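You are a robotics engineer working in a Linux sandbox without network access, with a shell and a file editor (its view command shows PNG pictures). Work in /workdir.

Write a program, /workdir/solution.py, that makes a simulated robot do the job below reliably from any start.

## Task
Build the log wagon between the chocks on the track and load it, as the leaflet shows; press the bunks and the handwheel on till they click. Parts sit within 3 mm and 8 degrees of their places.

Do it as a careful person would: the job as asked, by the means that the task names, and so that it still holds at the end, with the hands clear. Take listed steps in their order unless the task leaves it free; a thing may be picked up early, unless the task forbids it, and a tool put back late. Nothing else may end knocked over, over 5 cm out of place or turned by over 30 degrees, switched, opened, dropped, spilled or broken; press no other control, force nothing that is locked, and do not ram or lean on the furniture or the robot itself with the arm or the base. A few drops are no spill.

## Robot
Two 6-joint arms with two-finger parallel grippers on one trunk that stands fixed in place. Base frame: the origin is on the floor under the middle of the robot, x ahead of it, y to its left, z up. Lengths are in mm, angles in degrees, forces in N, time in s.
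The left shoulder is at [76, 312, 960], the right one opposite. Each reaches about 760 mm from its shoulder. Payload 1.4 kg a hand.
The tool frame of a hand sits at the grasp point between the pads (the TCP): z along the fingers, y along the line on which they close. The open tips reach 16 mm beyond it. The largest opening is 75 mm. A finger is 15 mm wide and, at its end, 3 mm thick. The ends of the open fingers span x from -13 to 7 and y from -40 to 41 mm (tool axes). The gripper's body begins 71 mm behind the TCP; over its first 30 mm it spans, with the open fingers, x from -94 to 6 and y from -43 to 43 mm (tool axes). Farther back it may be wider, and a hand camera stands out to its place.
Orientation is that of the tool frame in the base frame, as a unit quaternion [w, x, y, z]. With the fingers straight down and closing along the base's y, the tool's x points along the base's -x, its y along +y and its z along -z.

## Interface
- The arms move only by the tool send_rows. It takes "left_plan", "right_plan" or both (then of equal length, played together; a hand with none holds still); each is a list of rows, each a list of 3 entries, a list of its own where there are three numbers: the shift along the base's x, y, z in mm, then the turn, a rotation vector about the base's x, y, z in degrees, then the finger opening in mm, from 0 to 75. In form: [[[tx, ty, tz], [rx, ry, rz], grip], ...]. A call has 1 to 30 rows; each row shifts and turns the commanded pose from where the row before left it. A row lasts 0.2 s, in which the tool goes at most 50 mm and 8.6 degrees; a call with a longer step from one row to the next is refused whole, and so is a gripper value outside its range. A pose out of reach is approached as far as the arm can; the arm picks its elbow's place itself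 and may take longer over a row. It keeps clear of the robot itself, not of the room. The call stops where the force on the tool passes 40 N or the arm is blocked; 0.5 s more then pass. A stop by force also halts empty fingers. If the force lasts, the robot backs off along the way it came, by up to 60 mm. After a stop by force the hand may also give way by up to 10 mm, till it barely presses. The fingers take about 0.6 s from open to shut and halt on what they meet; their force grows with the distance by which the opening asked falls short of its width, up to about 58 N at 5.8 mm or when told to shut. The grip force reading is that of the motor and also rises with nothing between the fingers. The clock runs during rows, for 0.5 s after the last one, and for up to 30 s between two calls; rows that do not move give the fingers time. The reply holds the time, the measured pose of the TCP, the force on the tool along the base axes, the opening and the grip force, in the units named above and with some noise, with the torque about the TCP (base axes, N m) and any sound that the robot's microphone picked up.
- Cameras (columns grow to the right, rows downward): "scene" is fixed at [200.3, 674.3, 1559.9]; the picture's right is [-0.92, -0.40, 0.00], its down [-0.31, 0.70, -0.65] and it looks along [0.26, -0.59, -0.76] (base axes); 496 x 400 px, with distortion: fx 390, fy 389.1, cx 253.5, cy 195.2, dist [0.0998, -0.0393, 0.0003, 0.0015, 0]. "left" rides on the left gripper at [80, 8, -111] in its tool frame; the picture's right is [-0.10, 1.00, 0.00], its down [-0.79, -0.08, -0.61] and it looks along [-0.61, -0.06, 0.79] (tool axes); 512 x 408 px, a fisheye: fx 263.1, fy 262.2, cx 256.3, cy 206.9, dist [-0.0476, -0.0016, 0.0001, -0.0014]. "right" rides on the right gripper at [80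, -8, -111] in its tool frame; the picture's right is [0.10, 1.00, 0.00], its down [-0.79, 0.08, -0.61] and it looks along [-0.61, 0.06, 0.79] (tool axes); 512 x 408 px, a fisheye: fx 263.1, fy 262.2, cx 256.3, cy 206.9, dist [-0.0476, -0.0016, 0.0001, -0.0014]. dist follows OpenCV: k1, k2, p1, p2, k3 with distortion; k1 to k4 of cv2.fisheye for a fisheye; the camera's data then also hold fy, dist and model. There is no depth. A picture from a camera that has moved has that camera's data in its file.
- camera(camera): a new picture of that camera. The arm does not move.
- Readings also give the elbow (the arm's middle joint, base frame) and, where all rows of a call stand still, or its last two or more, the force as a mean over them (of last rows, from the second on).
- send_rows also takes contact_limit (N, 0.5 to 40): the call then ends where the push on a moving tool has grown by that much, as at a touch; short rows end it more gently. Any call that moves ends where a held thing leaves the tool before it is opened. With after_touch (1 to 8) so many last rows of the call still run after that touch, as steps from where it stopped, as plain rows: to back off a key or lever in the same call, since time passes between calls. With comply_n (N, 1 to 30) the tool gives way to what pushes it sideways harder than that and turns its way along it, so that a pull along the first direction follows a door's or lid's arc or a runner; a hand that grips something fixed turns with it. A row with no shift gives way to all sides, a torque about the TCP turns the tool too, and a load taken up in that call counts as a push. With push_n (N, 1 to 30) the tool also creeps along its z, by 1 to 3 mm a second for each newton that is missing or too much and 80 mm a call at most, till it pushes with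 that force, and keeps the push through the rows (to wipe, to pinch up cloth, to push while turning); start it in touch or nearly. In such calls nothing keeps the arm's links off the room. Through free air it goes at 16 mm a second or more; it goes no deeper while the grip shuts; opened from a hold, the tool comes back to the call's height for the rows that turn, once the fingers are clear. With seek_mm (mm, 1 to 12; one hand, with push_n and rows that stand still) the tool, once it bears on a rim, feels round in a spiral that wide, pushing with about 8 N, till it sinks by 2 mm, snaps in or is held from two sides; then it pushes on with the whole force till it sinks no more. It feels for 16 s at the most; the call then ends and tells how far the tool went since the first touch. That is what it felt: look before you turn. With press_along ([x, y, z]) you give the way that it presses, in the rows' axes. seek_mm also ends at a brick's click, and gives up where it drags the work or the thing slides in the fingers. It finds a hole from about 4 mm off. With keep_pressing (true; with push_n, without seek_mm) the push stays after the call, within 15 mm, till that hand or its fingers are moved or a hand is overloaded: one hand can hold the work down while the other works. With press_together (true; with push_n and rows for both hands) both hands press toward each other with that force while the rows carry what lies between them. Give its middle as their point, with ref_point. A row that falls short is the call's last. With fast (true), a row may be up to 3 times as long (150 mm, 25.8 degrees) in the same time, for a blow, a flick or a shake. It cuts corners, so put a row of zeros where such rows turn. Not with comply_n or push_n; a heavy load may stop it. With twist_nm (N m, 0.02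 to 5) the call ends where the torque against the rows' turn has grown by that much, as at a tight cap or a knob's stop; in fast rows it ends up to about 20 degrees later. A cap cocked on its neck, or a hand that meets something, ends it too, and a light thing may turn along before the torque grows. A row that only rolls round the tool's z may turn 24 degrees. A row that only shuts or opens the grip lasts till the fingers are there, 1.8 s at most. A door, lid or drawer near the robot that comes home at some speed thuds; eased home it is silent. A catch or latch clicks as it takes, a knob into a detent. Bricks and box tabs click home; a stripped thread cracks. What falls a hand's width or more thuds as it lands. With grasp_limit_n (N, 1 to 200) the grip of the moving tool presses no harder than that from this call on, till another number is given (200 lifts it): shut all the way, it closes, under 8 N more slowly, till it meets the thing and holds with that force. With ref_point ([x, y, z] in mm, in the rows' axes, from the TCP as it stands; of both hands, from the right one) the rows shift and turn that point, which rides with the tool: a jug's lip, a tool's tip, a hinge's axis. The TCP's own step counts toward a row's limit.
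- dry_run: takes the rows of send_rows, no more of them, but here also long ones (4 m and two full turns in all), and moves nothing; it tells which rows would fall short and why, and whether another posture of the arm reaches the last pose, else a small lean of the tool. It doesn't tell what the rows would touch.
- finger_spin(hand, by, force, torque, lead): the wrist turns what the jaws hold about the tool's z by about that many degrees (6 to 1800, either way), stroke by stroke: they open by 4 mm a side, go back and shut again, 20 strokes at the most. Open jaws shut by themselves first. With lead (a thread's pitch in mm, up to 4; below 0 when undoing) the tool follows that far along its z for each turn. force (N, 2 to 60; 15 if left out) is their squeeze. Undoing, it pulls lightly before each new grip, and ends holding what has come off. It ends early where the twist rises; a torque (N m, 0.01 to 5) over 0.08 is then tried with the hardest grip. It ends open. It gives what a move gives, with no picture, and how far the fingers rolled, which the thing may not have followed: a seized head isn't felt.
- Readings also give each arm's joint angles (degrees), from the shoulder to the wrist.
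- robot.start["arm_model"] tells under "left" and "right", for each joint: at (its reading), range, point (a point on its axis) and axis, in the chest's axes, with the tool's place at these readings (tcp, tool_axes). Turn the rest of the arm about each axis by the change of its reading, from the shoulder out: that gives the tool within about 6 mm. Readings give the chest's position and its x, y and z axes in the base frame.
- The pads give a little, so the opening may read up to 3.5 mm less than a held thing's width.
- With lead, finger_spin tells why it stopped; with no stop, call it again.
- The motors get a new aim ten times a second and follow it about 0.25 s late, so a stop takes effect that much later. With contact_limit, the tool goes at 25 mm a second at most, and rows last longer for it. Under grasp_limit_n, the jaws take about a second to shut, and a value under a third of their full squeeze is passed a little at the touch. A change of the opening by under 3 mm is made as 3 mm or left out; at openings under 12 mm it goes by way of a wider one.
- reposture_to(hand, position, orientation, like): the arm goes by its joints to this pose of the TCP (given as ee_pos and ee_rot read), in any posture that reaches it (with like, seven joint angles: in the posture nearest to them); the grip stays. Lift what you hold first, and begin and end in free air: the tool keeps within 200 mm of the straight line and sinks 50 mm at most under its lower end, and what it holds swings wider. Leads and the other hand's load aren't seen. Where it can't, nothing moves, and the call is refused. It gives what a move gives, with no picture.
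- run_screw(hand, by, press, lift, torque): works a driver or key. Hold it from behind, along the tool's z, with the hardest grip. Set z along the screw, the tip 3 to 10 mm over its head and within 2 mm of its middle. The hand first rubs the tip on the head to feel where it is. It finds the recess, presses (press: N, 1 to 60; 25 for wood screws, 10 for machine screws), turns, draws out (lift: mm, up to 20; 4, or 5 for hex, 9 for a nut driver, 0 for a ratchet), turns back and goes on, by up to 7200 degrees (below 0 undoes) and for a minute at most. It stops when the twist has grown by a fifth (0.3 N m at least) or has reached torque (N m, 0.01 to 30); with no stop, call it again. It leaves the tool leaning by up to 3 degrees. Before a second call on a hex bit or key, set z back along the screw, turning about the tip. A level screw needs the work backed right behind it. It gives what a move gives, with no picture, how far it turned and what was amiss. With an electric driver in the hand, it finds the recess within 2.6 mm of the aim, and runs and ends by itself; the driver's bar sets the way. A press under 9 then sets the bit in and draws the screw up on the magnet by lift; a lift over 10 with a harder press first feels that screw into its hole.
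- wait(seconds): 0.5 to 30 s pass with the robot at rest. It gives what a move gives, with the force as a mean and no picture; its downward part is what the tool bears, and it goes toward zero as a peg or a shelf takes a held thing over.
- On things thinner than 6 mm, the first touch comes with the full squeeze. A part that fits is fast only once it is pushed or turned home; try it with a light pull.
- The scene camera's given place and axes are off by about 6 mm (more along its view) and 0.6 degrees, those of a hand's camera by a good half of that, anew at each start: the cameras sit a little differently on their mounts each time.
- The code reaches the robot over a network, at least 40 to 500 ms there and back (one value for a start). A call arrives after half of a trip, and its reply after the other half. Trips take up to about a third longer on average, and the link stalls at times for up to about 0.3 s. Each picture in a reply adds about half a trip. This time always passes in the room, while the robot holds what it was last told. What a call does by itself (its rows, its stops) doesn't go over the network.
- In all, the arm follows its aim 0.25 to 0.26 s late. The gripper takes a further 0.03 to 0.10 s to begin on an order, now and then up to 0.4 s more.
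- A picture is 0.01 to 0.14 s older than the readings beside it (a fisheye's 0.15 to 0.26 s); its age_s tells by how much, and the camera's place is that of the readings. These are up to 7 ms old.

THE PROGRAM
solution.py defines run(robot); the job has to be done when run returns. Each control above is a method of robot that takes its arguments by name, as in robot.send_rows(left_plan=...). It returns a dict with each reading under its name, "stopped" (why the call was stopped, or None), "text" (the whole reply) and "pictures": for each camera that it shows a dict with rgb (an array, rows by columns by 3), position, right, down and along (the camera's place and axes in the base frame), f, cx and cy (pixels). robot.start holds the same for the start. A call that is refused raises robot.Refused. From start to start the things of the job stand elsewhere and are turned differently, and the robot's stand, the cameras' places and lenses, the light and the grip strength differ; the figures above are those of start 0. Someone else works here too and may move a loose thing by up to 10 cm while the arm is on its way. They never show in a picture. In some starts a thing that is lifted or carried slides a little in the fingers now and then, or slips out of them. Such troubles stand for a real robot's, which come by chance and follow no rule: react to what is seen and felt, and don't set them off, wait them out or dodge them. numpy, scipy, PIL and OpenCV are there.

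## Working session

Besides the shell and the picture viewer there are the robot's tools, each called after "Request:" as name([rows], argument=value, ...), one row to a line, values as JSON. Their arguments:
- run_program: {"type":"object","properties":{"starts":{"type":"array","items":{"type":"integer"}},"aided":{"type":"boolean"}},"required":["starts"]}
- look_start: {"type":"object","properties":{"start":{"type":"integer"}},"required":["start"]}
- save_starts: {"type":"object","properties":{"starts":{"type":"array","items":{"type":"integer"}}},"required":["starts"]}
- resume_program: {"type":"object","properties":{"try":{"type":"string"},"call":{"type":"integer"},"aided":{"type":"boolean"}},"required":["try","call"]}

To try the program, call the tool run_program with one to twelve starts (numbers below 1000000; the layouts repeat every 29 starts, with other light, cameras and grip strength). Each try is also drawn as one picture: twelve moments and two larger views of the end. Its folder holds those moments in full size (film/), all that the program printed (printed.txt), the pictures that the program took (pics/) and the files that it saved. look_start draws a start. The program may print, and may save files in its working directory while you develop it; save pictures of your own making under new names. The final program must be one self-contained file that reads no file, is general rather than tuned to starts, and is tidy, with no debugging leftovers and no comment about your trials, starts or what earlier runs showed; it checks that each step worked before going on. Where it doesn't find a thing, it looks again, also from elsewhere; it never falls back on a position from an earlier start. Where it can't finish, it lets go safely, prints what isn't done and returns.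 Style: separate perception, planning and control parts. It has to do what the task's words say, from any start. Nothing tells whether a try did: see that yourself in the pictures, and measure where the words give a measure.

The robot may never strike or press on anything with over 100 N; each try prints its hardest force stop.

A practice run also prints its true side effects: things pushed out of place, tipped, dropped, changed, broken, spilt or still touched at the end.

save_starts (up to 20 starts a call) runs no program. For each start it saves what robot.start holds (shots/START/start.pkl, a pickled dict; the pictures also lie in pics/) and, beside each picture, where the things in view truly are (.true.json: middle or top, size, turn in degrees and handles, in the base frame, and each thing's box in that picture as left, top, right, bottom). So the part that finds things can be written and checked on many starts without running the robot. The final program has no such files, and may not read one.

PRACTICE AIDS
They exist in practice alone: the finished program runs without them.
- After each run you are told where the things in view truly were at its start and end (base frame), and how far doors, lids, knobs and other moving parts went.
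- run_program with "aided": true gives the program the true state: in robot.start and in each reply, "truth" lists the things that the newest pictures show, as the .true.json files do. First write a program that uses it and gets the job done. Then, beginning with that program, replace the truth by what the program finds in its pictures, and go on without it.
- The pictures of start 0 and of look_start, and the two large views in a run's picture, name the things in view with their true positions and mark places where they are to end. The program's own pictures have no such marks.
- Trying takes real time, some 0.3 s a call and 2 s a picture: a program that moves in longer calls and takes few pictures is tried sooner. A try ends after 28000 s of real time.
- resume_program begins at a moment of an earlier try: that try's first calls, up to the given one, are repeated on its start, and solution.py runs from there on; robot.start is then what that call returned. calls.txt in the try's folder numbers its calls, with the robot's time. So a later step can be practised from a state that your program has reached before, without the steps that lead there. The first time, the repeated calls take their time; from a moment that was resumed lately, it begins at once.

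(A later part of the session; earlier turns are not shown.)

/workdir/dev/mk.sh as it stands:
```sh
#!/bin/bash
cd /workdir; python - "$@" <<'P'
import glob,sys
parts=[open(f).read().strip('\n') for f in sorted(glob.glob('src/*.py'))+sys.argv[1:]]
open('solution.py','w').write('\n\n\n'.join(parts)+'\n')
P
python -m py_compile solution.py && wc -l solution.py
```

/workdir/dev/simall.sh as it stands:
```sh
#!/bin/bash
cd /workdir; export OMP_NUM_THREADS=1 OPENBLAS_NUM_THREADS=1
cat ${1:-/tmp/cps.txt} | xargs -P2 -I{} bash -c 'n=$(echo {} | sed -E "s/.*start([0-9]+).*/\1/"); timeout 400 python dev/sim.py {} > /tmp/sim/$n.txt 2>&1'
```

```bash
cd /workdir && dev/mk.sh dev/dbg.py && cp -r src dev/src_bak6 && (dev/simall.sh > /tmp/simall.log 2>&1 &) ; cat src/00_head.py src/30_arm.py src/50_hand.py
```

```text
3134 solution.py
"""Builds the log wagon on the chocked track and loads it, as the leaflet shows.

Perception registers each hand picture to the grid of the cutting mat and fits models of the parts to it.
Planning chooses grasps that the arms can reach at both the pick and the place, clear of everything else.
Control drives the soft arms by their readings and checks each step. Lengths in mm, angles in degrees.
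"""
import collections
import contextlib
import copy
import itertools

import cv2
import numpy as np
from scipy import linalg, ndimage
from scipy.sparse import csgraph
from scipy.spatial.transform import Rotation

# ======================================================================================================
# Geometry
# ======================================================================================================

EX, EY, EZ = np.eye(3)
SIDES = (-1, 1)


def unit(v):
    v = np.asarray(v, float)
    return v / (np.linalg.norm(v, axis=-1, keepdims=True) + 1e-12)


def turn(rotvec_rad):
    return cv2.Rodrigues(np.asarray(rotvec_rad, float))[0]


def turns(axis, radians):
    """Rotation matrices about one unit axis, for an array of angles."""
    cross = np.cross(np.eye(3), axis)
    angle = np.asarray(radians, float)[..., None, None]
    return np.eye(3) + np.sin(angle) * cross + (1 - np.cos(angle)) * (cross @ cross)


def about(axis, degrees):
    return turn(unit(axis) * np.radians(degrees))


def rotvec(rot):
    return Rotation.from_matrix(rot).as_rotvec()


def pose(position=(0, 0, 0), rot=None):
    t = np.eye(4)
    t[:3, 3] = position
    if rot is not None:
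        t[:3, :3] = rot
    return t


def flat_pose(x, y, z, yaw=0.0):
    return pose((x, y, z), about(EZ, yaw))


def spun(axis, degrees):
    return pose(rot=about(axis, degrees))


def inverse(t):
    return pose(-t[:3, :3].T @ t[:3, 3], t[:3, :3].T)


def apply(t, points):
    return np.asarray(points, float) @ t[:3, :3].T + t[:3, 3]


def shifted(t, shift):
    return pose(t[:3, 3] + shift, t[:3, :3])


def nudged(t, step):
    """The pose shifted by step[:3] and turned about its own origin by the rotation vector step[3:] (rad)."""
    return pose(t[:3, 3] + step[:3], turn(step[3:]) @ t[:3, :3])


def difference(a, b):
    """The step that nudges pose b into pose a."""
    return np.r_[a[:3, 3] - b[:3, 3], rotvec(a[:3, :3] @ b[:3, :3].T)]


def gap(a, b):
    """Distance (mm) and angle (degrees) between two poses."""
    step = difference(a, b)
    return np.linalg.norm(step[:3]), np.degrees(np.linalg.norm(step[3:]))


def yaw_of(t):
    return np.degrees(np.arctan2(t[1, 0], t[0, 0]))


def wrapped(value, period=360.0):
    return (value + period / 2) % period - period / 2


# ======================================================================================================
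# The arms' geometry, and how their true poses differ from their readings
# ======================================================================================================

JOINTS = [0, 1, 3, 4, 5, 6]


def read_pose(reading, side):
    w, x, y, z = reading[side + "_ee_rot"]
    return pose(reading[side + "_ee_pos"], Rotation.from_quat([x, y, z, w]).as_matrix())


class Kinematics:
    """Six joints: one upright, three parallel, and two that cross in the wrist."""

    def __init__(self, start, side):
        model = start["arm_model"][side]
        chest = pose(start["chest position"], np.array(start["chest axes"]).T)
        self.rest = np.array(model["at"])[JOINTS]
        self.limits = np.array(model["range"])[JOINTS]
        self.points = apply(chest, np.array(model["point"])[JOINTS])
        self.axes = unit(np.array(model["axis"])[JOINTS] @ chest[:3, :3].T)
        self.tool = chest @ pose(model["tcp"], np.array(model["tool_axes"]).T)
        self.tool[:3, :3] = Rotation.from_matrix(self.tool[:3, :3]).as_matrix()
        self.wrist = self.points[5] + self.axes[5] * ((self.points[4] - self.points[5]) @ self.axes[5])
        self.plane = np.cross(self.axes[0], self.axes[1]) + 1j * self.axes[0]
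        self.links = np.diff(self.points[1:4] @ self.plane)
        self.straight = self.rest[2] + np.degrees(np.angle(self.links[0] / self.links[1]))

    def chain(self, q):
        """Tool poses, and the joints' points and axes, for an array of joint angles."""
        q = np.radians(np.asarray(q, float) - self.rest)
        t = np.broadcast_to(np.eye(4), q.shape[:-1] + (4, 4))
        points, axes = [], []
        for k in range(6):
            points.append(t[..., :3, :3] @ self.points[k] + t[..., :3, 3])
            axes.append(t[..., :3, :3] @ self.axes[k])
            step = np.zeros(t.shape) + np.eye(4)
            step[..., :3, :3] = turns(self.axes[k], q[..., k])
            step[..., :3, 3] = self.points[k] - step[..., :3, :3] @ self.points[k]
            t = t @ step
        return t @ self.tool, np.stack(points, -2), np.stack(axes, -2)

    def forward(self, q):
        return self.chain(q)[0]

    def solve(self, t):
        """Joint angles, elbow up, for an array of tool poses; the elbow is straight where one is too far."""
        def angle(axis, a, b):
            return np.arctan2(np.cross(a, b) @ axis, (a * b).sum(-1) - (a @ axis) * (b @ axis))

        up, normal, bend, roll = self.axes[[0, 1, 4, 5]]
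        move = np.asarray(t) @ inverse(self.tool)
        wrist = move[..., :3, :3] @ self.wrist + move[..., :3, 3] - self.points[0]
        swing = angle(up, self.wrist - self.points[0], wrist)
        back = turns(up, -swing)
        wrist, rot = (back @ wrist[..., None])[..., 0] + self.points[0], back @ move[..., :3, :3]
        rest = angle(bend, normal, roll)
        flex = np.sign(rest) * np.arccos(np.clip(rot @ roll @ normal, -1, 1)) - rest
        pitch = angle(normal, turns(bend, flex) @ roll, rot @ roll)
        twist = angle(roll, bend, turns(bend, -flex) @ turns(normal, -pitch) @ rot @ bend)
        target = (wrist - turns(normal, pitch) @ (self.wrist - self.points[3]) - self.points[1]) @ self.plane
        a, b = self.links
        cosine = (np.abs(target) ** 2 - abs(a) ** 2 - abs(b) ** 2) / (2 * abs(a * b))
        elbow = np.angle(a / b) + np.arccos(np.clip(cosine, -1, 1))
        shoulder = np.angle(target / (a + b * np.exp(1j * elbow)))
        change = np.stack([swing, shoulder, elbow, pitch - shoulder - elbow, flex, twist], -1)
        middle = self.limits.mean(1)
        return middle + wrapped(self.rest + np.degrees(change) - middle)

    def within(self, q):
        """The angles, kept inside the joints' limits and away from a straight elbow, where the arm is unsteady."""
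        low, high = self.limits.T
        return np.clip(q, np.maximum(low + 0.5, [-999, -999, self.straight + 19, -999, -999, -999]), high - 0.5)

    def spare(self, q):
        """Degrees left to the nearest joint limit; a nearly straight elbow counts as one."""
        low = np.maximum(self.limits[:, 0], [-180, -180, self.straight + 26, -180, 20, -180])
        high = np.minimum(self.limits[:, 1], [180, 180, 180, 180, 160, 180])
        return np.minimum(q - low, high - q).min(-1)


class Calibration:
    """Learns, picture by picture, where an arm's camera truly is when the motors give a reading.

    The state holds the joints' offsets, their sag under gravity, the offset of the mat's coordinates,
    an error of the camera's mount, and a remainder that holds only near the present posture."""

    MASSES = (1.5, 1.0, 0.5, 0.4, 0.7)
    REMAINDER = np.r_[[1.0] * 3, np.radians([0.3] * 3)]
    ORIGIN = slice(12, 15)

    def __init__(self, kinematics):
        self.kinematics, self.mount, self.posture = kinematics, np.eye(4), None
        self.state = np.r_[np.zeros(6), 0, 0.03, 0.08, 0.4, 0.6, 0, np.zeros(15)]
        spread = np.r_[0.5, 0.6, 0.45, 2.5, 2.2, 2.6, 0.01, 0.05, 0.07, 0.35, 0.9, 0.6, 20, 20, 2,
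                       [0.5] * 3, np.radians([0.5] * 3), self.REMAINDER]
        self.covariance = np.diag(spread ** 2)

    def _gravity(self, tool, points, axes):
        centres = [*(points[1:4] + points[2:5]) / 2, points[5], apply(tool, (-45, 0, -90))]
        return np.array([sum(axes[j] @ np.cross(centres[k] - points[j], -9.81e-3 * self.MASSES[k] * EZ)
                             for k in range(max(j - 1, 0), 5)) for j in range(6)])

    def _near(self, q):
        return 1.0 if self.posture is None else np.exp(-(np.linalg.norm(q - self.posture) / 45) ** 2)

    def _predict(self, read):
        """The camera's pose at a reading of the tool's pose, and its derivative by the state."""
        q = self.kinematics.solve(read)
        plain = self.kinematics.chain(q)
        load = self._gravity(*plain)
        tool, points, axes = self.kinematics.chain(q + self.state[:6] + self.state[6:12] * load)
        camera = tool @ inverse(plain[0]) @ read @ self.mount @ nudged(np.eye(4), self.state[15:21])
        joints = np.radians(np.c_[np.cross(axes, camera[:3, 3] - points), axes].T)
        jacobian = np.c_[joints, joints * load, np.eye(6, 3), np.kron(np.eye(2), camera[:3, :3]), np.eye(6)]
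        return nudged(shifted(camera, self.state[self.ORIGIN]), self._near(q) * self.state[21:]), jacobian

    def share_origin(self, other):
        """Takes over what the other arm has learnt of the mat's coordinates."""
        k = self.ORIGIN
        self.state[k], self.covariance[k, k] = other.state[k], other.covariance[k, k] + np.eye(3)

    def tool(self, read):
        return self._predict(read)[0] @ inverse(self.mount)

    def reading_for(self, tool):
        read = tool
        for _ in range(3):
            read = read @ inverse(self.tool(read)) @ tool
        return read

    def expect(self, read):
        """The camera's pose at this reading, with its covariance."""
        q = self.kinematics.solve(read)
        kept = 0.95 * self._near(q)
        self.state[21:] *= kept / 0.95
        self.covariance[21:] *= kept
        self.covariance[:, 21:] *= kept
        self.covariance[21:, 21:] += np.diag((1 - kept ** 2) * self.REMAINDER ** 2)
        self.posture = q
        camera, jacobian = self._predict(read)
        return camera, jacobian @ self.covariance @ jacobian.T

    def learn(self, read, camera, covariance):
        """Takes in the camera's pose and its covariance, as they are once a picture has been fitted."""
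        state, spread = self.state.copy(), self.covariance
        for _ in range(3):
            expected, jacobian = self._predict(read)
            before = jacobian @ spread @ jacobian.T
            gain = spread @ jacobian.T @ np.linalg.inv(before)
            self.state = state + gain @ (difference(camera, expected) + jacobian @ (self.state - state))
        values, vectors = np.linalg.eigh(before - covariance)
        self.covariance = spread - gain @ (vectors * np.maximum(values, 0)) @ vectors.T @ gain.T
# ======================================================================================================
# Control: driving one arm
# ======================================================================================================

class Trouble(Exception):
    """A step did not work."""


class Link:
    """The robot, with its latest readings. A stop sets the aims of both hands to where they are."""

    def __init__(self, robot):
        self.robot, self.reading, self.clicks, self.hands = robot, robot.start, 0, []

    def call(self, name, **arguments):
        try:
            reply = getattr(self.robot, name)(**arguments)
        except self.robot.Refused as refusal:
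            raise Trouble(f"{name} was refused: {refusal}") from refusal
        if "left_ee_pos" in reply:
            self.reading = reply
        for hand in self.hands if reply.get("stopped") else ():
            hand.forget_aim()
        heard = reply["text"].partition("heard:")[2].partition("\n")[0]
        self.clicks += "snap" in heard or "click" in heard
        return reply


class Hand:
    """Moves an arm to true poses.

    A joint follows its motor with some play, and the motor trails its aim by its friction, so each joint
    is led by both. The aims are kept with a slow offset in them; a quicker one fades as the arm moves.
    Under a load the motors give way, by so many degrees to the newton metre."""

    PLAY = np.array([0.15, 0.055, 0.0, 0.0, 0.11, 0.06])
    TRAIL = np.array([0.08, 0.28, 0.13, 0.58, 0.6, 0.58])
    GIVE = np.array([0.2, 0.19, 0.19, 4.9, 5.0, 5.0])

    def __init__(self, link, side):
        self.link, self.side = link, side
        self.arm = Arm(link.reading, side)
        self.kinematics, self.calibration = self.arm.kinematics, self.arm.calibration
        self.forget_aim()
        self.last_joints = self.motors
        self.asked_opening = min(self.opening, 75.0)
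        self.held, self.carrier = None, None
        picture = link.reading["pictures"][side]
        self.lens, self.mount_known = Lens(picture), False
        self.nominal_mount = self.calibration.mount = inverse(self.read) @ View(picture, self.lens, self.opening).pose

    @property
    def motors(self):
        return self.kinematics.solve(read_pose(self.link.reading, self.side))

    @property
    def joints(self):
        motors = self.motors
        self.last_joints = np.clip(self.last_joints, motors - self.PLAY, motors + self.PLAY)
        return self.last_joints

    @property
    def read(self):
        return self.kinematics.forward(self.joints)

    @property
    def tool(self):
        return self.calibration.tool(self.read)

    pose = tool

    @property
    def solids(self):
        return self.arm.solids(self.posture, self.opening)

    @property
    def load(self):
        return None if self.held is None else apply(self.held.own, self.held.kind.shape.skin)

    @property
    def posture(self):
        return self.arm.solve(self.tool)

    @property
    def opening(self):
        return self.link.reading[self.side + "_opening"]

    @property
    def grips(self):
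        """Whether the fingers are shut on something."""
        return self.asked_opening == 0 and self.opening > 1.5

    @property
    def force(self):
        return np.array(self.link.reading[self.side + "_wrist_force"])

    def joints_for(self, tool):
        return self.kinematics.solve(self.calibration.reading_for(tool))

    def rows(self, aims):
        """Rows that take the commanded pose through these joint angles."""
        poses, rows = self.kinematics.forward(np.array([self.aim, *aims])), []
        for a, b in zip(poses, poses[1:]):
            count = int((np.array(gap(a, b)) / (45, 8.2)).max()) + 1
            step = difference(b, a) / count
            rows += [[step[:3].tolist(), np.degrees(step[3:]).tolist(), self.asked_opening]] * count
        return rows

    def send(self, rows, **options):
        return self.link.call("send_rows", **{self.side + "_plan": rows}, **options)

    def move(self, rows):
        reply = self.send(rows)
        if reply["stopped"] or "out of reach" in reply["text"]:
            self.forget_aim()
            raise Trouble(f"the {self.side} arm was stopped: {reply['stopped'] or 'out of reach'}")

    def still(self, count=1):
        return [[[0.0] * 3, [0.0] * 3, self.asked_opening]] * count

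    def forget_aim(self):
        self.aim, self.wander, self.strain = self.motors, np.zeros(6), np.zeros(6)

    def follow(self, path, learn=True):
        """Leads the joints through a list of angles."""
        path, before, first_motors, slack = np.array(path), self.joints, self.motors, self.PLAY + self.TRAIL
        lead, aims = np.clip(self.aim + self.wander - before, -slack, slack), []
        for q, step in zip(path, np.diff(path, axis=0, prepend=before[None])):
            share = np.clip(np.abs(step) / (0.3 * slack), 0, 1)
            lead = share * np.sign(step) * slack + (1 - share) * lead
            aims.append(q + lead)
        points = self.kinematics.forward(np.array([self.aim + self.wander, *aims]))[:, :3, 3]
        length = np.linalg.norm(np.diff(points, axis=0), axis=1).sum()
        self.wander = self.wander * np.exp(-length / 9)
        aims = self.kinematics.within(aims - self.wander)
        rows = self.rows(aims) + self.still()
        for first in range(0, len(rows), 30):
            self.move(rows[first:first + 30])
        self.aim = aims[-1]
        for q in path:
            self.last_joints = np.where(np.abs(q - path[-1]) > 1.5 * slack, q, self.last_joints)
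        if learn:
            self._learn_aim(first_motors, lead, length)

    def _learn_aim(self, before, lead, length):
        """A motor that has moved tells where its aim lies; one that stuck, that it lies near."""
        now, believed = self.motors, self.aim + self.wander
        slid = (np.abs(now - before) > 0.04) & ((length < 30) | (np.abs(lead) > 0.8 * self.TRAIL))
        way = np.sign(now - before if length < 30 else lead)
        surprise = np.where(slid, now + way * self.TRAIL, np.clip(believed, now - self.TRAIL, now + self.TRAIL)) - believed
        size = gap(self.kinematics.forward(believed + surprise), self.kinematics.forward(believed))[0]
        lasting = max(np.interp(length, (20, 150), (0.15, 0.6)), np.interp(size, (2, 6), (0.15, 0.8)))
        self.aim = self.aim + lasting * surprise
        self.wander = self.wander + (1 - lasting) * np.array([0.6, 0.3, 0.6, 0.1, 0, 0]) * surprise

    def swing(self, route):
        """Goes through true postures by the joints, gently when it carries something."""
        q, stride = self.posture, (14, 5) if self.held else (32, 6.2)
        error = self.joints - q
        final = self.joints_for(self.arm.forward(route[-1])) - route[-1]
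        path = []
        for goal in route:
            count = int(np.abs(goal - q).max() / 6) + 1
            while np.abs(goal - q).max() > 0.01:
                leg = np.linspace(q, goal, count + 1)
                poses = self.kinematics.forward(leg)
                if (np.array([gap(a, b) for a, b in zip(poses, poses[1:])]) < stride).all():
                    path += list(leg[1:])
                    break
                count += 1 + count // 5
            q = goal
        if len(path) > 1:
            path.insert(-1, 0.7 * path[-1] + 0.3 * path[-2])
        if path:
            self.follow(np.array(path) + np.linspace(error, final, len(path) + 1)[1:])

    def line(self, tool, step=12.0, learn=True):
        """Goes straight to a true pose."""
        first, last = self.read, self.calibration.reading_for(tool)
        length, angle = gap(last, first)
        count = int(max(length / step, angle / 4)) + 1
        poses = [nudged(first, difference(last, first) * (k + 1) / count) for k in range(count)]
        self.follow(self.kinematics.solve(np.array(poses)), learn)

    def rise(self, height):
        """Goes up from what it has touched: straight up, but for open fingers, which slide out along their pads."""
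        self.line(shifted(self.tool, height * (way_out(self.tool) if self.asked_opening else EZ)), 6, learn=False)

    def shift(self, step):
        """Shifts the commanded pose, with no lead."""
        aim = self.kinematics.within(self.kinematics.solve(shifted(self.kinematics.forward(self.aim), step)))
        self.move(self.rows([aim]) + self.still())
        self.aim = aim

    def bear(self, point, force):
        """Presses straight down with a point of the tool, by leading each joint as far as it gives under that force."""
        tool, points, axes = self.kinematics.chain(self.motors)
        strain = -force * self.GIVE * np.cross(axes, apply(tool, point) - points)[:, 2] / 1000
        count = 2 + int(np.abs(strain - self.strain).max() / 2)
        aims = self.kinematics.within(self.aim + np.linspace(0, strain - self.strain, count + 1)[1:])
        self.move(self.rows(aims) + self.still(2))
        self.aim, self.strain = aims[-1], self.strain + aims[-1] - self.aim

    def feel_in(self):
        """Feels round with what it holds till that sinks in, and takes the strain off again."""
        self.send(self.still(3), push_n=10, press_along=[0, 0, -1], seek_mm=3)
        self.send(self.still(10), push_n=1.5, press_along=[0, 0, -1])
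        self.forget_aim()

    def steer(self, aside):
        """A small step of the command that takes a point of the tool towards a level shift."""
        out = (self.tool[:3, 3] - self.arm.base) * [1, 1, 0]
        sweep = np.radians(np.cross(self.kinematics.axes[0], out))
        swing = aside @ unit(sweep)
        idle = np.sign(swing) * self.PLAY[0] - (self.motors - self.joints)[0]
        return 0.45 * aside / max(np.linalg.norm(aside) / 2.5, 1) + 0.6 * idle * sweep * (abs(swing) > 0.35)

    def glide(self, point, goal, pace=1.0, push=4.0):
        """Comes down steadily until a point of the tool is at the goal's height, steering it to the goal.

        Gives the height left, if the hand is held up though it is led lower by push."""
        led = height = (apply(self.tool, point) - goal)[2]
        while height > 0.3 and height - led < push + 5 * (self.force[2] < 1.5):
            step = min(pace, height + 0.3)
            self.shift(self.steer((goal - apply(self.tool, point)) * [1, 1, 0]) - step * EZ)
            height = (apply(self.tool, point) - goal)[2]
            led = min(led - step + 0.08, height)
        return height

    def set_opening(self, opening):
        self.asked_opening = float(np.clip(opening, 0, 75))
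        self.send(self.still(2))
        return self.opening
```

```bash
cd /workdir && cat src/60_worker.py src/61_search.py
```

```text
# ======================================================================================================
# Control: looking and moving with both arms
# ======================================================================================================

class Worker:
    """Both hands, in the scene that they see."""

    def __init__(self, robot):
        self.link, self.scene = Link(robot), Scene()
        self.left, self.right = self.hands = self.link.hands = [Hand(self.link, side) for side in ("left", "right")]

    def other(self, hand):
        return self.right if hand is self.left else self.left

    def obstacles(self, hand, *but):
        return self.scene.room + self.scene.solids(hand.held, *but) + self.other(hand).solids.grown(ARMS_APART)

    def snap(self, hand):
        """A new picture, taken at rest and placed by the mat's grid."""
        for _ in range(3):
            view = View(self.link.call("camera", camera=hand.side)["pictures"][hand.side], hand.lens, hand.opening)
            if gap(view.pose, hand.kinematics.forward(hand.motors) @ hand.nominal_mount)[0] < 4:
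                break
            self.link.call("wait", seconds=0.5)
        view.read, view.screens = hand.read, self.other(hand).solids
        if not hand.mount_known:
            mount = measure_mount([view], hand.nominal_mount)
            if mount is not None:
                hand.calibration.mount, hand.mount_known = mount, True
        view.mount = hand.calibration.mount
        self.scene.origin = register(view, *hand.calibration.expect(view.read), self.scene.origin)
        self.scene.views.append(view)
        return view

    def look(self, hands, spreads=None, expected=None):
        """Takes a picture with each hand and fits the given things anew. Gives those that should show but don't."""
        views = {hand: self.snap(hand) for hand in hands}
        shots = list(views.values())
        for hand, view in views.items():
            if hand.held:
                hand.held.carrier, hand.held.own = view, inverse(view.mount) @ hand.held.own
        if min(view.share for view in shots) < 0.8 or not spreads:
            self.scene.adjust({}, shots)
        priors, missing = {}, []
        for thing, spread in (spreads or {}).items():
            fit, prior = self.scene.follow(thing, shots, spread, (expected or {}).get(thing, ()))
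            if fit.support > LOOKS[thing.kind].least - 0.1:
                thing.pose, priors[thing] = fit.pose, prior
            elif self.scene.shows(thing, shots):
                missing.append(thing)
        self.fits = self.scene.adjust(priors, shots) if priors else {}
        for hand, view in views.items():
            hand.calibration.learn(view.read, view.pose, view.covariance)
            if hand.held:
                hand.held.carrier, hand.held.own = hand, view.mount @ hand.held.own
        return missing

    def see(self, hands, spreads, expected=None):
        """As look, but each of the things has to show."""
        missing = self.look(hands, spreads, expected)
        for thing in missing:
            thing.doubted = True
        if missing:
            raise Trouble(f"the {missing[0].kind.name} is not where it was")

    def go(self, hand, posture):
        route = plan_path(hand.arm, hand.posture, posture, hand.opening, self.obstacles(hand), hand.load)
        if route is None:
            raise Trouble(f"no free way for the {hand.side} arm")
        hand.swing(route)

    def park(self, hand):
        posture = parked(hand.arm, self.scene.room)
        if np.abs(hand.posture - posture).max() > 6:
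            self.go(hand, posture)

    def face(self, hand, target, distance, elevation, azimuths=(0,), extra=Solids(), fault=None):
        """Brings the hand's camera to see a point; tells whether it could."""
        obstacles = self.obstacles(hand)
        postures = plan_views(hand.arm, np.array(target, float), hand.opening, obstacles + extra, distance, elevation, azimuths, fault)
        postures = list(itertools.islice(postures, 8))
        for k, posture in enumerate(postures + postures[:2]):
            route = plan_path(hand.arm, hand.posture, posture, hand.opening, obstacles, roundabout=k >= len(postures))
            if route:
                hand.swing(route)
                return True
        return False

    def grasp(self, hand, thing, hold):
        """Shuts the fingers on a thing."""
        grip, spread = inverse(thing.pose) @ hold.tool, SEATED if thing.carrier else RESTING

        def tool_at(height):
            tool = thing.pose @ grip
            return shifted(tool, way_out(tool) * height)

        hand.set_opening(hold.opening)
        self.go(hand, hand.arm.solve(tool_at(HOVER)))
        self.see([hand], {thing: spread})
        hand.line(tool_at(16), 4)
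        hand.line(tool_at(5), 3)
        self.see([hand], {thing: spread})
        hand.glide(PAD, apply(tool_at(0), PAD), 1.5)
        opening = hand.set_opening(0)
        if not (hand.grips if hold.grip.rough else -4.0 < opening - hold.grip.width < 1.0):
            thing.doubted = True
            raise Trouble(f"the fingers shut to {opening:.0f} mm on the {thing.kind.name}")
        aside = apply(inverse(hand.tool) @ tool_at(0), PAD)[1]
        thing.pose = shifted(thing.pose, -aside * hand.tool[:3, 1])

    def take(self, hand, thing, hold):
        """Grasps a thing and lifts it clear."""
        self.grasp(hand, thing, hold)
        if not hold.grip.rough:
            self.look([hand], {thing: GRASPED})
        thing.mount_on(hand)
        hand.held = thing
        hand.rise(thing.kind.depth + 16)
        if not hold.grip.rough:
            self.see([hand], {thing: IN_HAND})

    def let_go(self, hand, opening, carrier=None):
        hand.held.mount_on(carrier)
        hand.held = None
        hand.set_opening(opening)
        hand.rise(HOVER)

    def set_down(self, hand, stage):
        """Sets the held part down on the mat."""
        part = hand.held
        hold = plan_release(hand.arm, part, hand.opening + 1.5, stage.released, self.scene.room + self.scene.solids(part))
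        if hold is None:
            raise Trouble(f"the {part.kind.name} can't be set down with this grip")
        part.own = inverse(hold.tool) @ stage.released
        self.go(hand, hand.arm.solve(shifted(hold.tool, 24 * EZ)))
        self.look([hand], {part: IN_HAND})
        hand.line(shifted(stage.released, 6 * EZ) @ inverse(part.own), 3)
        self.look([hand], {part: IN_HAND})
        hand.glide(apply(part.own, part.kind.centre), apply(stage.released, part.kind.centre) + 0.3 * EZ, 1.3, 3)
        self.let_go(hand, hold.opening)
        part.pose = shifted(stage.settled, (part.centre - apply(stage.settled, part.kind.centre)) * [1, 1, 0])
        part.doubted = bool(self.look([hand], {part: RESTING})) or not np.array_equal(*stage)

    def withdraw(self, hand):
        """Takes a hand up from what it was at when its work broke off."""
        part = hand.held
        if part and not hand.grips:
            hand.held, part.doubted = None, True
            part.mount_on(None)
            part.pose = flat_pose(*part.centre[:2], MAT_Z) @ part.kind.lying(part.pose[:3, :3])
        elif hand.grips and not part:
            hand.set_opening(hand.opening + 10)
        if hand.arm.clearance(hand.posture[None], hand.opening, self.obstacles(hand), hand.load)[0] < 10:
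            hand.rise(HOVER)

    def put_away(self, hand):
        stage = plan_putting_away(hand.arm, hand.held, hand.opening + 1.5, self.scene)
        if stage is None:
            raise Trouble(f"there is no room to set the {hand.held.kind.name} down")
        self.park(self.other(hand))
        self.set_down(hand, stage)

    def touch(self, hand, touch, thing):
        """Stands the shut fingertips on a thing."""
        point, spread = apply(inverse(thing.pose) @ touch.tool, touch.tip), SEATED if thing.carrier else RESTING

        def tool_at(height):
            return shifted(touch.tool, apply(thing.pose, point) - apply(touch.tool, touch.tip) + height * EZ)

        hand.set_opening(0)
        self.go(hand, hand.arm.solve(tool_at(18)))
        self.see([hand], {thing: spread})
        hand.line(tool_at(7), 3)
        self.look([hand], {thing: spread})
        hand.glide(touch.tip, apply(tool_at(0.5), touch.tip), 1.3)

    def press(self, hand, steadying=()):
        """Presses ever harder with what a hand grips till there is a click, and lets off again.

        Other hands, each with a point of its tool, steady the work meanwhile. The jolt of the click may stop the arm."""
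        clicks, force = self.link.clicks, 0.0
        with contextlib.suppress(Trouble):
            while self.link.clicks == clicks and force < 36 and np.linalg.norm(hand.force) < 34:
                force += np.clip((35 - np.linalg.norm(hand.force)) / 2, 2, 6)
                for helper, tip in steadying:
                    helper.bear(tip, 3 + 0.6 * force)
                hand.bear(PAD, force)
        for presser, tip in ((hand, PAD), *steadying):
            presser.bear(tip, 0)

    def rake(self, hand, part):
        """Pushes a part with the stake that the hand holds, stroke by stroke, till it is easy to take."""
        stake, scene = hand.held, self.scene

        def tool_for(t, height=0.0):
            return shifted(t, height * EZ) @ inverse(stake.own)

        for _ in range(20):
            others, planned = scene.solids(part, stake), part.centre
            stroke = plan_stroke(hand.arm, part, stake.own, scene.room, others)
            if stroke is None or easy_to_take(hand.arm, part, scene.room + others):
                return
            self.go(hand, hand.arm.solve(tool_for(stroke.first, 16)))
            self.see([hand], {part: RESTING, stake: IN_HAND})
            if np.linalg.norm(part.centre - planned) < 2:
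                hand.line(tool_for(stroke.first, 5), 3)
                hand.glide(apply(stake.own, RAKE_TIP), apply(stroke.first, RAKE_TIP), 1.5)
                hand.line(tool_for(stroke.last), 3)
                hand.rise(16)
                part.pose = shifted(part.pose, stroke.shift)
                self.see([hand], {part: PUSHED})
# ======================================================================================================
# Control: looking for things
# ======================================================================================================

SURE = 0.06


class Searcher(Worker):
    """Takes the cameras to where things may be, till it has found them."""

    KIT = {FRAME_BOARD: 1, FRAME: 1, STAKE: 4, COUPLER: 2, HANDWHEEL: 1, LOG_BOARD: 1, LOG: 3, BUNK: 2, WHEELSET: 2}
    # Where things are sought first, as corners of a region about the track's middle.
    LEFT, RIGHT = ((-240, 130), (300, 420)), ((-240, -470), (150, -100))
    TABLE = ((-250, -520), (320, 520))

    def survey(self):
        """Finds the track, the leaflet behind it and the kit on both sides."""
        scene = self.scene
        self.glance()
        if not self.gather(TRACK, 1, np.array([(330, -150), (700, 280)])):
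            raise Trouble("the track was not found")
        track = scene.of(TRACK)[0]
        track.pose = TRACK.nearest(track.pose, flat_pose(0, 0, 0, -90))
        scene.map_wall()
        if not self.gather(LEAFLET, 1, self.region(((190, -200), (290, 80)))):
            raise Trouble("the leaflet was not found")
        scene.headroom = 88
        self.scan(self.region(((-160, 0), (-140, 0))), ((0, 65),), 2)
        scene.map_mat()
        for corners, ways, kinds in ((self.LEFT, ((0, 68), (-55, 52), (55, 52)), list(self.KIT)[:5]),
                                     (self.RIGHT, ((35, 62), (-40, 60)), list(self.KIT)[5:])):
            scene.views.clear()
            self.scan(self.region(corners), ways)
            for kind in kinds:
                hints = [board.pose @ hole for board in scene.of(FRAME_BOARD) for hole in stake_holes() if kind is STAKE]
                self.gather(kind, self.KIT[kind], self.region(corners), hints)
        scene.headroom = 0
        scene.views.clear()

    def glance(self):
        """First pictures from high up, from which each arm learns how it truly stands."""
        for hand, spots in ((self.left, ((390, 200, 0, 5), (400, 90, -15, 10), (430, 330, 10, 25))),
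                            (self.right, ((390, -130, 10, 5), (400, -20, 20, 10), (420, -260, 0, 20)))):
            if hand is self.right:
                hand.calibration.share_origin(self.left.calibration)
            for x, y, yaw, lean in spots:
                self.go(hand, hand.arm.solve(pose((x, y, 900), about(EZ, yaw) @ about(EY, -lean) @ DOWN)))
                self.look([hand])
            self.park(hand)

    def region(self, corners):
        return self.scene.of(TRACK)[0].pose[:2, 3] + corners

    def scan(self, corners, ways, hands=1, distance=240, height=755):
        """Takes pictures of a region with the nearest empty hands, from each (azimuth, elevation)."""
        counts = np.maximum(np.round(np.ptp(corners, axis=0) / 200), 1)
        spots = np.array(list(itertools.product(*(low + (high - low) * (np.arange(count) + 0.5) / count
                                                  for low, high, count in zip(*corners, counts)))))
        empty = [hand for hand in self.hands if not hand.held]
        away = np.array([np.linalg.norm(spots - hand.arm.base[:2], axis=1) for hand in empty])
        for hand, own in zip(empty, away):
            for spot in spots[(own == away.min(0)) | (own < 640) & (hands > 1)]:
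                self.park(self.other(hand))
                for azimuth, elevation in ways:
                    if self.face(hand, (*spot, height), distance, elevation, (azimuth,)):
                        self.look([hand])

    def seek(self, kind, count, corners, hints=(), top=MAT_Z + 12, but=(), margin=0.0):
        """The poses of up to so many things of a kind; it looks again from elsewhere if need be."""
        found, top = [], MAT_Z if kind in LANDMARKS else top

        def find_more(hints):
            others = self.scene.solids(*but) + union(kind.shape.body.at(t) for t in found)
            more, doubtful = find(kind, list(self.scene.views), (*corners[0], MAT_Z), (*corners[1], top),
                                  count - len(found), others, hints, margin)
            found.extend(more)
            return doubtful

        if hints:
            find_more(hints)
        for ways in (((-30, 75), (60, 45)), ((20, 50), (-70, 45)), ()):
            doubtful = find_more(()) if len(found) < count else []
            if len(found) == count or not ways:
                return found
            for spot in doubtful[:2]:
                self.scan(np.array([spot[:2]] * 2), ways, 1, 170 + min(kind.radius, 110), spot[2])
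            if not doubtful or ways[0][0] > 0:
                self.scan(corners, ways[:1])

    def gather(self, kind, count, corners, hints=()):
        """Adds things of a kind to the scene; tells whether there were so many. One that has toppled needs a closer look."""
        found = [Thing(kind, t) for t in self.seek(kind, count, corners, hints)]
        for thing in found:
            thing.doubted = len(kind.rests) > 1 and thing.pose[2, 2] < 0.8
        self.scene.things += found
        return len(found) == count

    def inspect(self, thing):
        """The pose of a thing that is still about where it was, from close pictures; or None."""
        scene, kind = self.scene, thing.kind
        scene.views.clear()
        self.scan(np.array([thing.centre[:2]] * 2), ((0, 68), (-60, 45), (60, 45)), 1 + bool(thing.carrier),
                  170 + min(kind.radius, 90), thing.centre[2])
        views = best_views(scene.views, thing.centre)
        if thing.carrier and views:
            fit = scene.follow(thing, views, LET_GO)[0]
            if fit.support > LOOKS[kind].least:
                return fit.pose
        others, low, high = scene.solids(thing), thing.centre - 40, thing.centre + 40
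        for hints in ([thing.pose], ()):
            for t in find(kind, list(scene.views), (*low[:2], MAT_Z), high, 1, others, hints, SURE)[0]:
                return t
        return None

    def search(self, kind, lost=None):
        """The pose of a missing thing: round where it was last, or else anywhere on the table; or None."""
        scene, table = self.scene, self.region(self.TABLE)
        wagon = self.region(((-60, -150), (60, 150)))
        regions = [lost.centre[:2] + np.array([[-reach], [reach]]) for reach in (125, 230) if lost]
        regions += [self.region(corners) for corners in (self.LEFT, self.RIGHT, ((-240, -140), (150, 160)))]
        scene.headroom = 60
        try:
            found = lost and self.inspect(lost)
            for k, corners in enumerate(np.clip(regions, *table) if found is None else ()):
                near = bool(lost) and k == 0
                scene.views.clear()
                self.scan(corners, ((0, 70), (-55, 50), (55, 50)) if near else ((-35, 62), (35, 62)), 1 + near, 240 + 40 * near)
                top = MAT_Z + (105 if ((corners[0] < wagon[1]) & (corners[1] > wagon[0])).all() else 30)
                for t in self.seek(kind, 1, corners, (), top, [lost] * bool(lost), SURE):
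                    return t
            return found
        finally:
            scene.headroom = 0
```

```bash
cd /workdir && cat src/62_place.py src/70_job.py
```

```text
# ======================================================================================================
# Control: putting a part in its place
# ======================================================================================================

class Fitting:
    """Puts the part that a hand holds in a place, while the other hand watches."""

    OFFSETS = ((0, 0), (0, 0), (0.9, 0), (-0.9, 0), (0, 0.9), (0, -0.9))

    def __init__(self, worker, hand, place):
        self.worker, self.scene, self.hand, self.place = worker, worker.scene, hand, place
        self.part, self.helper, self.eyes = hand.held, worker.other(hand), [hand]
        self.depth, self.hold, self.turned, self.clicks = place.kind.depth, None, np.eye(4), worker.link.clicks

    def run(self):
        self.bring()
        for offset in self.OFFSETS:
            self.align(np.r_[offset, 0])
            if self.enter(np.r_[offset, 0]):
                break
            self.hand.line(self.tool_at(self.depth + 16), 4, learn=False)
        else:
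            raise Trouble(f"the {self.place.name} does not go in")
        self.place.part, self.place.clicked = self.part, self.place.snaps and self.clicked
        self.worker.let_go(self.hand, self.hold.opening, self.place.below.part)
        seated = self.place.kind.nearest(self.place.over(), self.part.pose)
        self.worker.see(self.eyes, {self.part: LET_GO} | self.bearers(), {self.part: [seated]} | self.rockings())

    @property
    def clicked(self):
        return self.worker.link.clicks > self.clicks

    def goal(self, height):
        return self.place.over(height) @ self.turned

    def tool_at(self, height):
        return self.goal(height) @ inverse(self.part.own)

    def bearers(self):
        """The parts under the place, with how far each may have moved."""
        return {thing: SEATED for thing in self.scene.things
                if self.place.below.part.rides_on(thing) and thing.kind not in LANDMARKS}

    def rockings(self):
        """How the frame may stand while a part bears on it beyond its wheels."""
        below, x = self.place.below, self.place.own[0, 3]
        if abs(x) <= AXLE_X or below.kind is not FRAME:
            return {}
        axle = pose((np.sign(x) * AXLE_X, 0, SEAT_Z))
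        return {below.part: [below.over() @ axle @ spun(EY, np.sign(x) * angle) @ inverse(axle) for angle in (0, 1.5, 3, 4.5, 6)]}

    def see(self):
        self.worker.see(self.eyes, {self.part: IN_HAND} | self.bearers(), self.rockings())

    def bring(self):
        """Carries the part to above its place, and brings the other camera to where it sees the work."""
        hand, part, goal = self.hand, self.part, self.place.over()
        self.hold = plan_release(hand.arm, part, hand.opening + 1.5, goal, self.scene.room + self.scene.solids(part), True)
        if self.hold is None:
            raise Trouble(f"the {self.place.name} can't be put in with this grip")
        self.turned = inverse(goal) @ self.hold.tool @ part.own
        self.worker.go(hand, hand.arm.solve(self.tool_at(self.place.entry)))
        working = union(hand.arm.solids(hand.arm.solve(self.tool_at(height)), hand.opening + 16)
                        for height in (0, self.place.entry + 12))
        point = apply(self.place.over(self.depth / 2), part.kind.centre)
        own_sight = unit(point - apply(self.hold.tool, hand.arm.mount[:3, 3]))
        screens = hand.arm.solids(hand.arm.solve(self.hold.tool), hand.opening) + self.scene.solids(part)
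        screens, marks = screens.near(point, 200), apply(self.place.over(self.depth / 2), part.kind.shape.skin[:24])

        def fault(eye):
            shown, apart = 1 - screens.hides(marks, eye).mean(), 1 - (unit(point - eye) @ own_sight) ** 2
            return -3 * np.log(max(shown * apart, 0.01))

        if self.worker.face(self.helper, point, 190, 35, range(-60, 61, 20), working.grown(ARMS_APART) + part.solids, fault):
            self.eyes.append(self.helper)
        self.see()

    def align(self, offset):
        """Brings the part to just above where it enters, by what the cameras see."""
        hand = self.hand
        for attempt in range(4):
            if attempt or self.place.entry > self.depth + 20:
                hand.line(self.tool_at(self.depth + 17), 4)
            hand.line(self.tool_at(self.depth + 8), 2.5)
            self.see()
            for height in (4.5, 1.5):
                goal = shifted(self.goal(self.depth + height), offset)
                hand.glide(self.part.own[:3, 3], goal[:3, 3])
            if np.linalg.norm((self.part.pose - goal)[:2, 3]) < 0.8 and gap(self.part.pose, goal)[1] < 1.5:
                break

    def lower(self, height, offset):
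        """Lets the part down to a height, or till it is held up; gives the height at which it shows."""
        self.hand.glide(self.part.own[:3, 3], self.goal(height)[:3, 3] + offset, 0.9, 3)
        self.see()
        return self.place.miss(self.part)[0][2]

    def enter(self, offset):
        """Lets the part down into its place, all but the last bit, which it falls; tells whether it went in."""
        if self.lower(self.depth - 3.5, offset) > self.depth - 1.8:
            return False
        return self.lower(2, np.zeros(3)) < self.depth - 2.8


class Laying(Fitting):
    """Puts in a log, which nothing but the hand brings to its place lengthwise."""

    def enter(self, offset):
        if not super().enter(offset):
            return False
        for _ in range(3):
            if abs(self.place.miss(self.part)[0][0]) < 1.0:
                break
            self.hand.line(self.tool_at(8), 3)
            self.lower(2, np.zeros(3))
        return True


class Pressing(Fitting):
    """Puts in a part and presses it on before it lets go."""

    def enter(self, offset):
        self.lower(self.depth - 4, offset)
        if not self.entered and np.linalg.norm(self.place.miss(self.part)[0][:2]) < 2.5:
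            self.hand.feel_in()
            self.see()
        if self.entered and not self.clicked:
            self.hand.glide(self.part.own[:3, 3], self.goal(1)[:3, 3], 0.9, 3)
        if self.entered and not self.clicked:
            self.worker.press(self.hand)
            if not self.clicked:
                self.see()
        return self.clicked or self.place.holds(self.part)

    @property
    def entered(self):
        return self.clicked or self.place.miss(self.part)[0][2] < self.depth - 2.5


class Snapping:
    """Grasps a part that sits loosely in its place and presses it home, while the other hand keeps the wagon from tipping.

    One that shows to be right down after three full presses is home, though its click was not heard."""

    def __init__(self, worker, place):
        self.worker, self.place, self.part, self.frame = worker, place, place.part, place.below.part
        self.hand = worker.right if place.own[0, 3] > 0 else worker.left
        self.helper = worker.other(self.hand)

    def run(self):
        worker, hand, helper, clicks = self.worker, self.hand, self.helper, self.worker.link.clicks
        self.part.pose = self.place.over(1)
        plan = plan_snapping(hand.arm, helper.arm, self.place, worker.scene)
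        if plan is None:
            raise Trouble(f"the hands have no room to press the {self.place.name} on")
        hold, touch = plan
        worker.park(hand)
        worker.touch(helper, touch, self.frame)
        worker.grasp(hand, self.part, hold)
        try:
            worker.press(hand, [(helper, touch.tip)])
        finally:
            self.place.clicked = worker.link.clicks > clicks
        self.place.presses += 1
        hand.set_opening(hold.opening)
        hand.rise(HOVER)
        helper.rise(HOVER)
        worker.see([hand, helper], {self.part: SEATED if self.place.clicked else LET_GO, self.frame: SEATED})
        self.place.clicked |= self.place.presses >= 3 and self.place.miss(self.part)[0][2] < 0.7
        if not self.place.clicked:
            raise Trouble(f"the {self.place.name} did not click")
# ======================================================================================================
# Control: the job
# ======================================================================================================

FITTINGS = {BUNK: Pressing, LOG: Laying}


class Job(Searcher):
    """Fills the wagon's places one after the other, and makes good what goes wrong on the way."""

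    def __init__(self, robot):
        super().__init__(robot)
        self.places, self.tried, self.bound_for, self.rack = [], [], None, None

    def build(self):
        self.survey()
        self.places = wagon_places(self.scene.of(TRACK)[0])
        self.fill()

    def fill(self):
        efforts = collections.Counter()
        while max(efforts.values(), default=0) < 16:
            place = self.next_place()
            efforts[place] += 1
            try:
                if self.doubts():
                    self.clear_doubts()
                elif place:
                    self.work_on(place)
                elif self.review():
                    return
            except Trouble as trouble:
                print(f"{place.name if place else 'last look'}: {trouble}")
                self.break_off()

    def break_off(self):
        for hand in self.hands:
            with contextlib.suppress(Trouble):
                self.withdraw(hand)

    def finish(self):
        """Leaves the hands empty and clear of the wagon."""
        self.break_off()
        for hand in self.hands:
            with contextlib.suppress(Trouble):
                if hand.held:
                    self.put_away(hand)
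                self.park(hand)

    def holder(self, thing):
        return next((hand for hand in self.hands if hand.held is thing), None)

    def in_place(self, thing):
        return any(place.part is thing and place.filled for place in self.places)

    def loose(self, kind):
        return [thing for thing in self.scene.of(kind) if not self.in_place(thing)]

    def next_place(self):
        """The first place that lacks its part. A part that has come to lie in an empty place counts as put in."""
        for place in self.places:
            for part in self.loose(place.kind) if place.below.part and not place.filled else ():
                if place.holds(part) and not self.holder(part):
                    place.part = part
                    part.mount_on(place.below.part)
        return next((place for place in self.places if not place.done), None)

    def doubts(self):
        """The things that were not where they had been, or seem to have left their places.

        While a hand is full, only those of the wagon count."""
        busy = any(hand.held for hand in self.hands)
        return [thing for thing in self.scene.things if not self.holder(thing)
                and (thing.doubted and not busy or thing.carrier and (thing.doubted or not self.in_place(thing)))]

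    def clear_doubts(self):
        for thing in self.doubts():
            place = next((place for place in self.places if place.part is thing), None)
            found = None if place and place.clicked else self.search(thing.kind, thing)
            thing.doubted = False
            if found is not None:
                thing.pose = thing.kind.nearest(found, thing.pose)
                if place and place.below.kind is TRACK and not place.filled:
                    self.scene.take_along(place)
            if not self.in_place(thing):
                thing.mount_on(None)

    def plan(self, place):
        """The part to move next for a place, and how."""
        arms = [hand.arm for hand in self.hands]
        parts = self.loose(place.kind)
        routes = [Route(arms, part, part.kind, place.over(), self.scene, self.tried) for part in parts]
        if not any(route.can_put() for route in routes):
            raise Trouble("no hand has room to put it in")
        best, limit = None, np.inf
        for route in routes:
            transfer = route.direct(limit)
            if transfer:
                best, limit = (route.part, transfer), transfer.cost
        limit -= DETOUR
        for route in routes:
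            transfer = route.staged(limit)
            if transfer:
                best, limit = (route.part, transfer), transfer.cost - 2
        rough = (Route(arms, part, as_it_lies(part), None, self.scene, self.tried) for part in parts)
        for route in itertools.chain(routes, rough) if best is None else ():
            transfer = route.nearer()
            if transfer:
                return route.part, transfer
        return best

    def work_on(self, place):
        """Takes one step towards filling a place."""
        hand = next((hand for hand in self.hands if hand.held), None)
        bound_for, self.bound_for = self.bound_for, None
        if hand and bound_for and bound_for in (place, self.rack):
            return self.fit(hand, bound_for)
        if hand:
            part = hand.held
            self.put_away(hand)
            part.doubted = True
            return
        if place.filled:
            return Snapping(self, place).run()
        if not self.loose(place.kind):
            found = self.search(place.kind)
            if found is None:
                raise Trouble(f"no {place.kind.name} was found")
            return self.scene.things.append(Thing(place.kind, found))
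        plan = self.plan(place)
        if plan:
            return self.carry_out(place, *plan)
        self.rake_nearer(place.kind)

    def rake_nearer(self, kind):
        """Borrows a stake to rake in a part that no hand can grasp where it lies."""
        for part, hand in itertools.product(self.loose(kind), self.hands):
            plan = plan_raking(hand.arm, part, [stake for stake in self.loose(STAKE) if stake is not part], self.scene)
            if plan:
                stake, hold = plan
                self.rack = next((hole for board in self.scene.of(FRAME_BOARD) for hole in rack_places(board)
                                  if hole.holds(stake)), None)
                self.park(self.other(hand))
                self.take(hand, stake, hold)
                self.bound_for = self.rack
                return self.rake(hand, part)
        raise Trouble(f"there is no way to take a {kind.name}")

    def carry_out(self, place, part, transfer):
        hand = self.left if transfer.arm is self.left.arm else self.right
        self.park(self.other(hand))
        self.tried.append(transfer.take.tool)
        self.take(hand, part, transfer.take)
        self.tried[-1] = transfer.put.tool
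        if transfer.stage:
            self.set_down(hand, transfer.stage)
            part.doubted |= transfer.take.grip.rough
        else:
            self.bound_for = place
            self.fit(hand, place)
        if transfer.stage or place.filled:
            self.tried.pop()

    def fit(self, hand, place):
        FITTINGS.get(place.kind, Fitting)(self, hand, place).run()

    def review(self):
        """Looks over both ends of the wagon; tells whether all is still in its place."""
        frame = self.scene.of(FRAME)[0]
        for side in SIDES:
            point = apply(frame.pose, (75 * side, 0, 65))
            for hand in self.hands:
                self.park(hand)
            eyes = [hand for hand in self.hands if self.face(hand, point, 200, 42, range(-40, 41, 20))]
            parts = [part for part in self.scene.of(COUPLER, HANDWHEEL, STAKE, LOG) if np.linalg.norm(part.centre - point) < 90]
            if eyes:
                self.see(eyes, dict.fromkeys([frame, *parts], SEATED))
        return self.next_place() is None


def run(robot):
    job = Job(robot)
    try:
        job.build()
    except Trouble as trouble:
        print(trouble)
    finally:
        job.finish()
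    undone = [place.name for place in job.places if not place.done]
    if job.places and not undone:
        print("The wagon is built and loaded.")
    else:
        print("Not done:", ", ".join(undone) or "the whole wagon")
```

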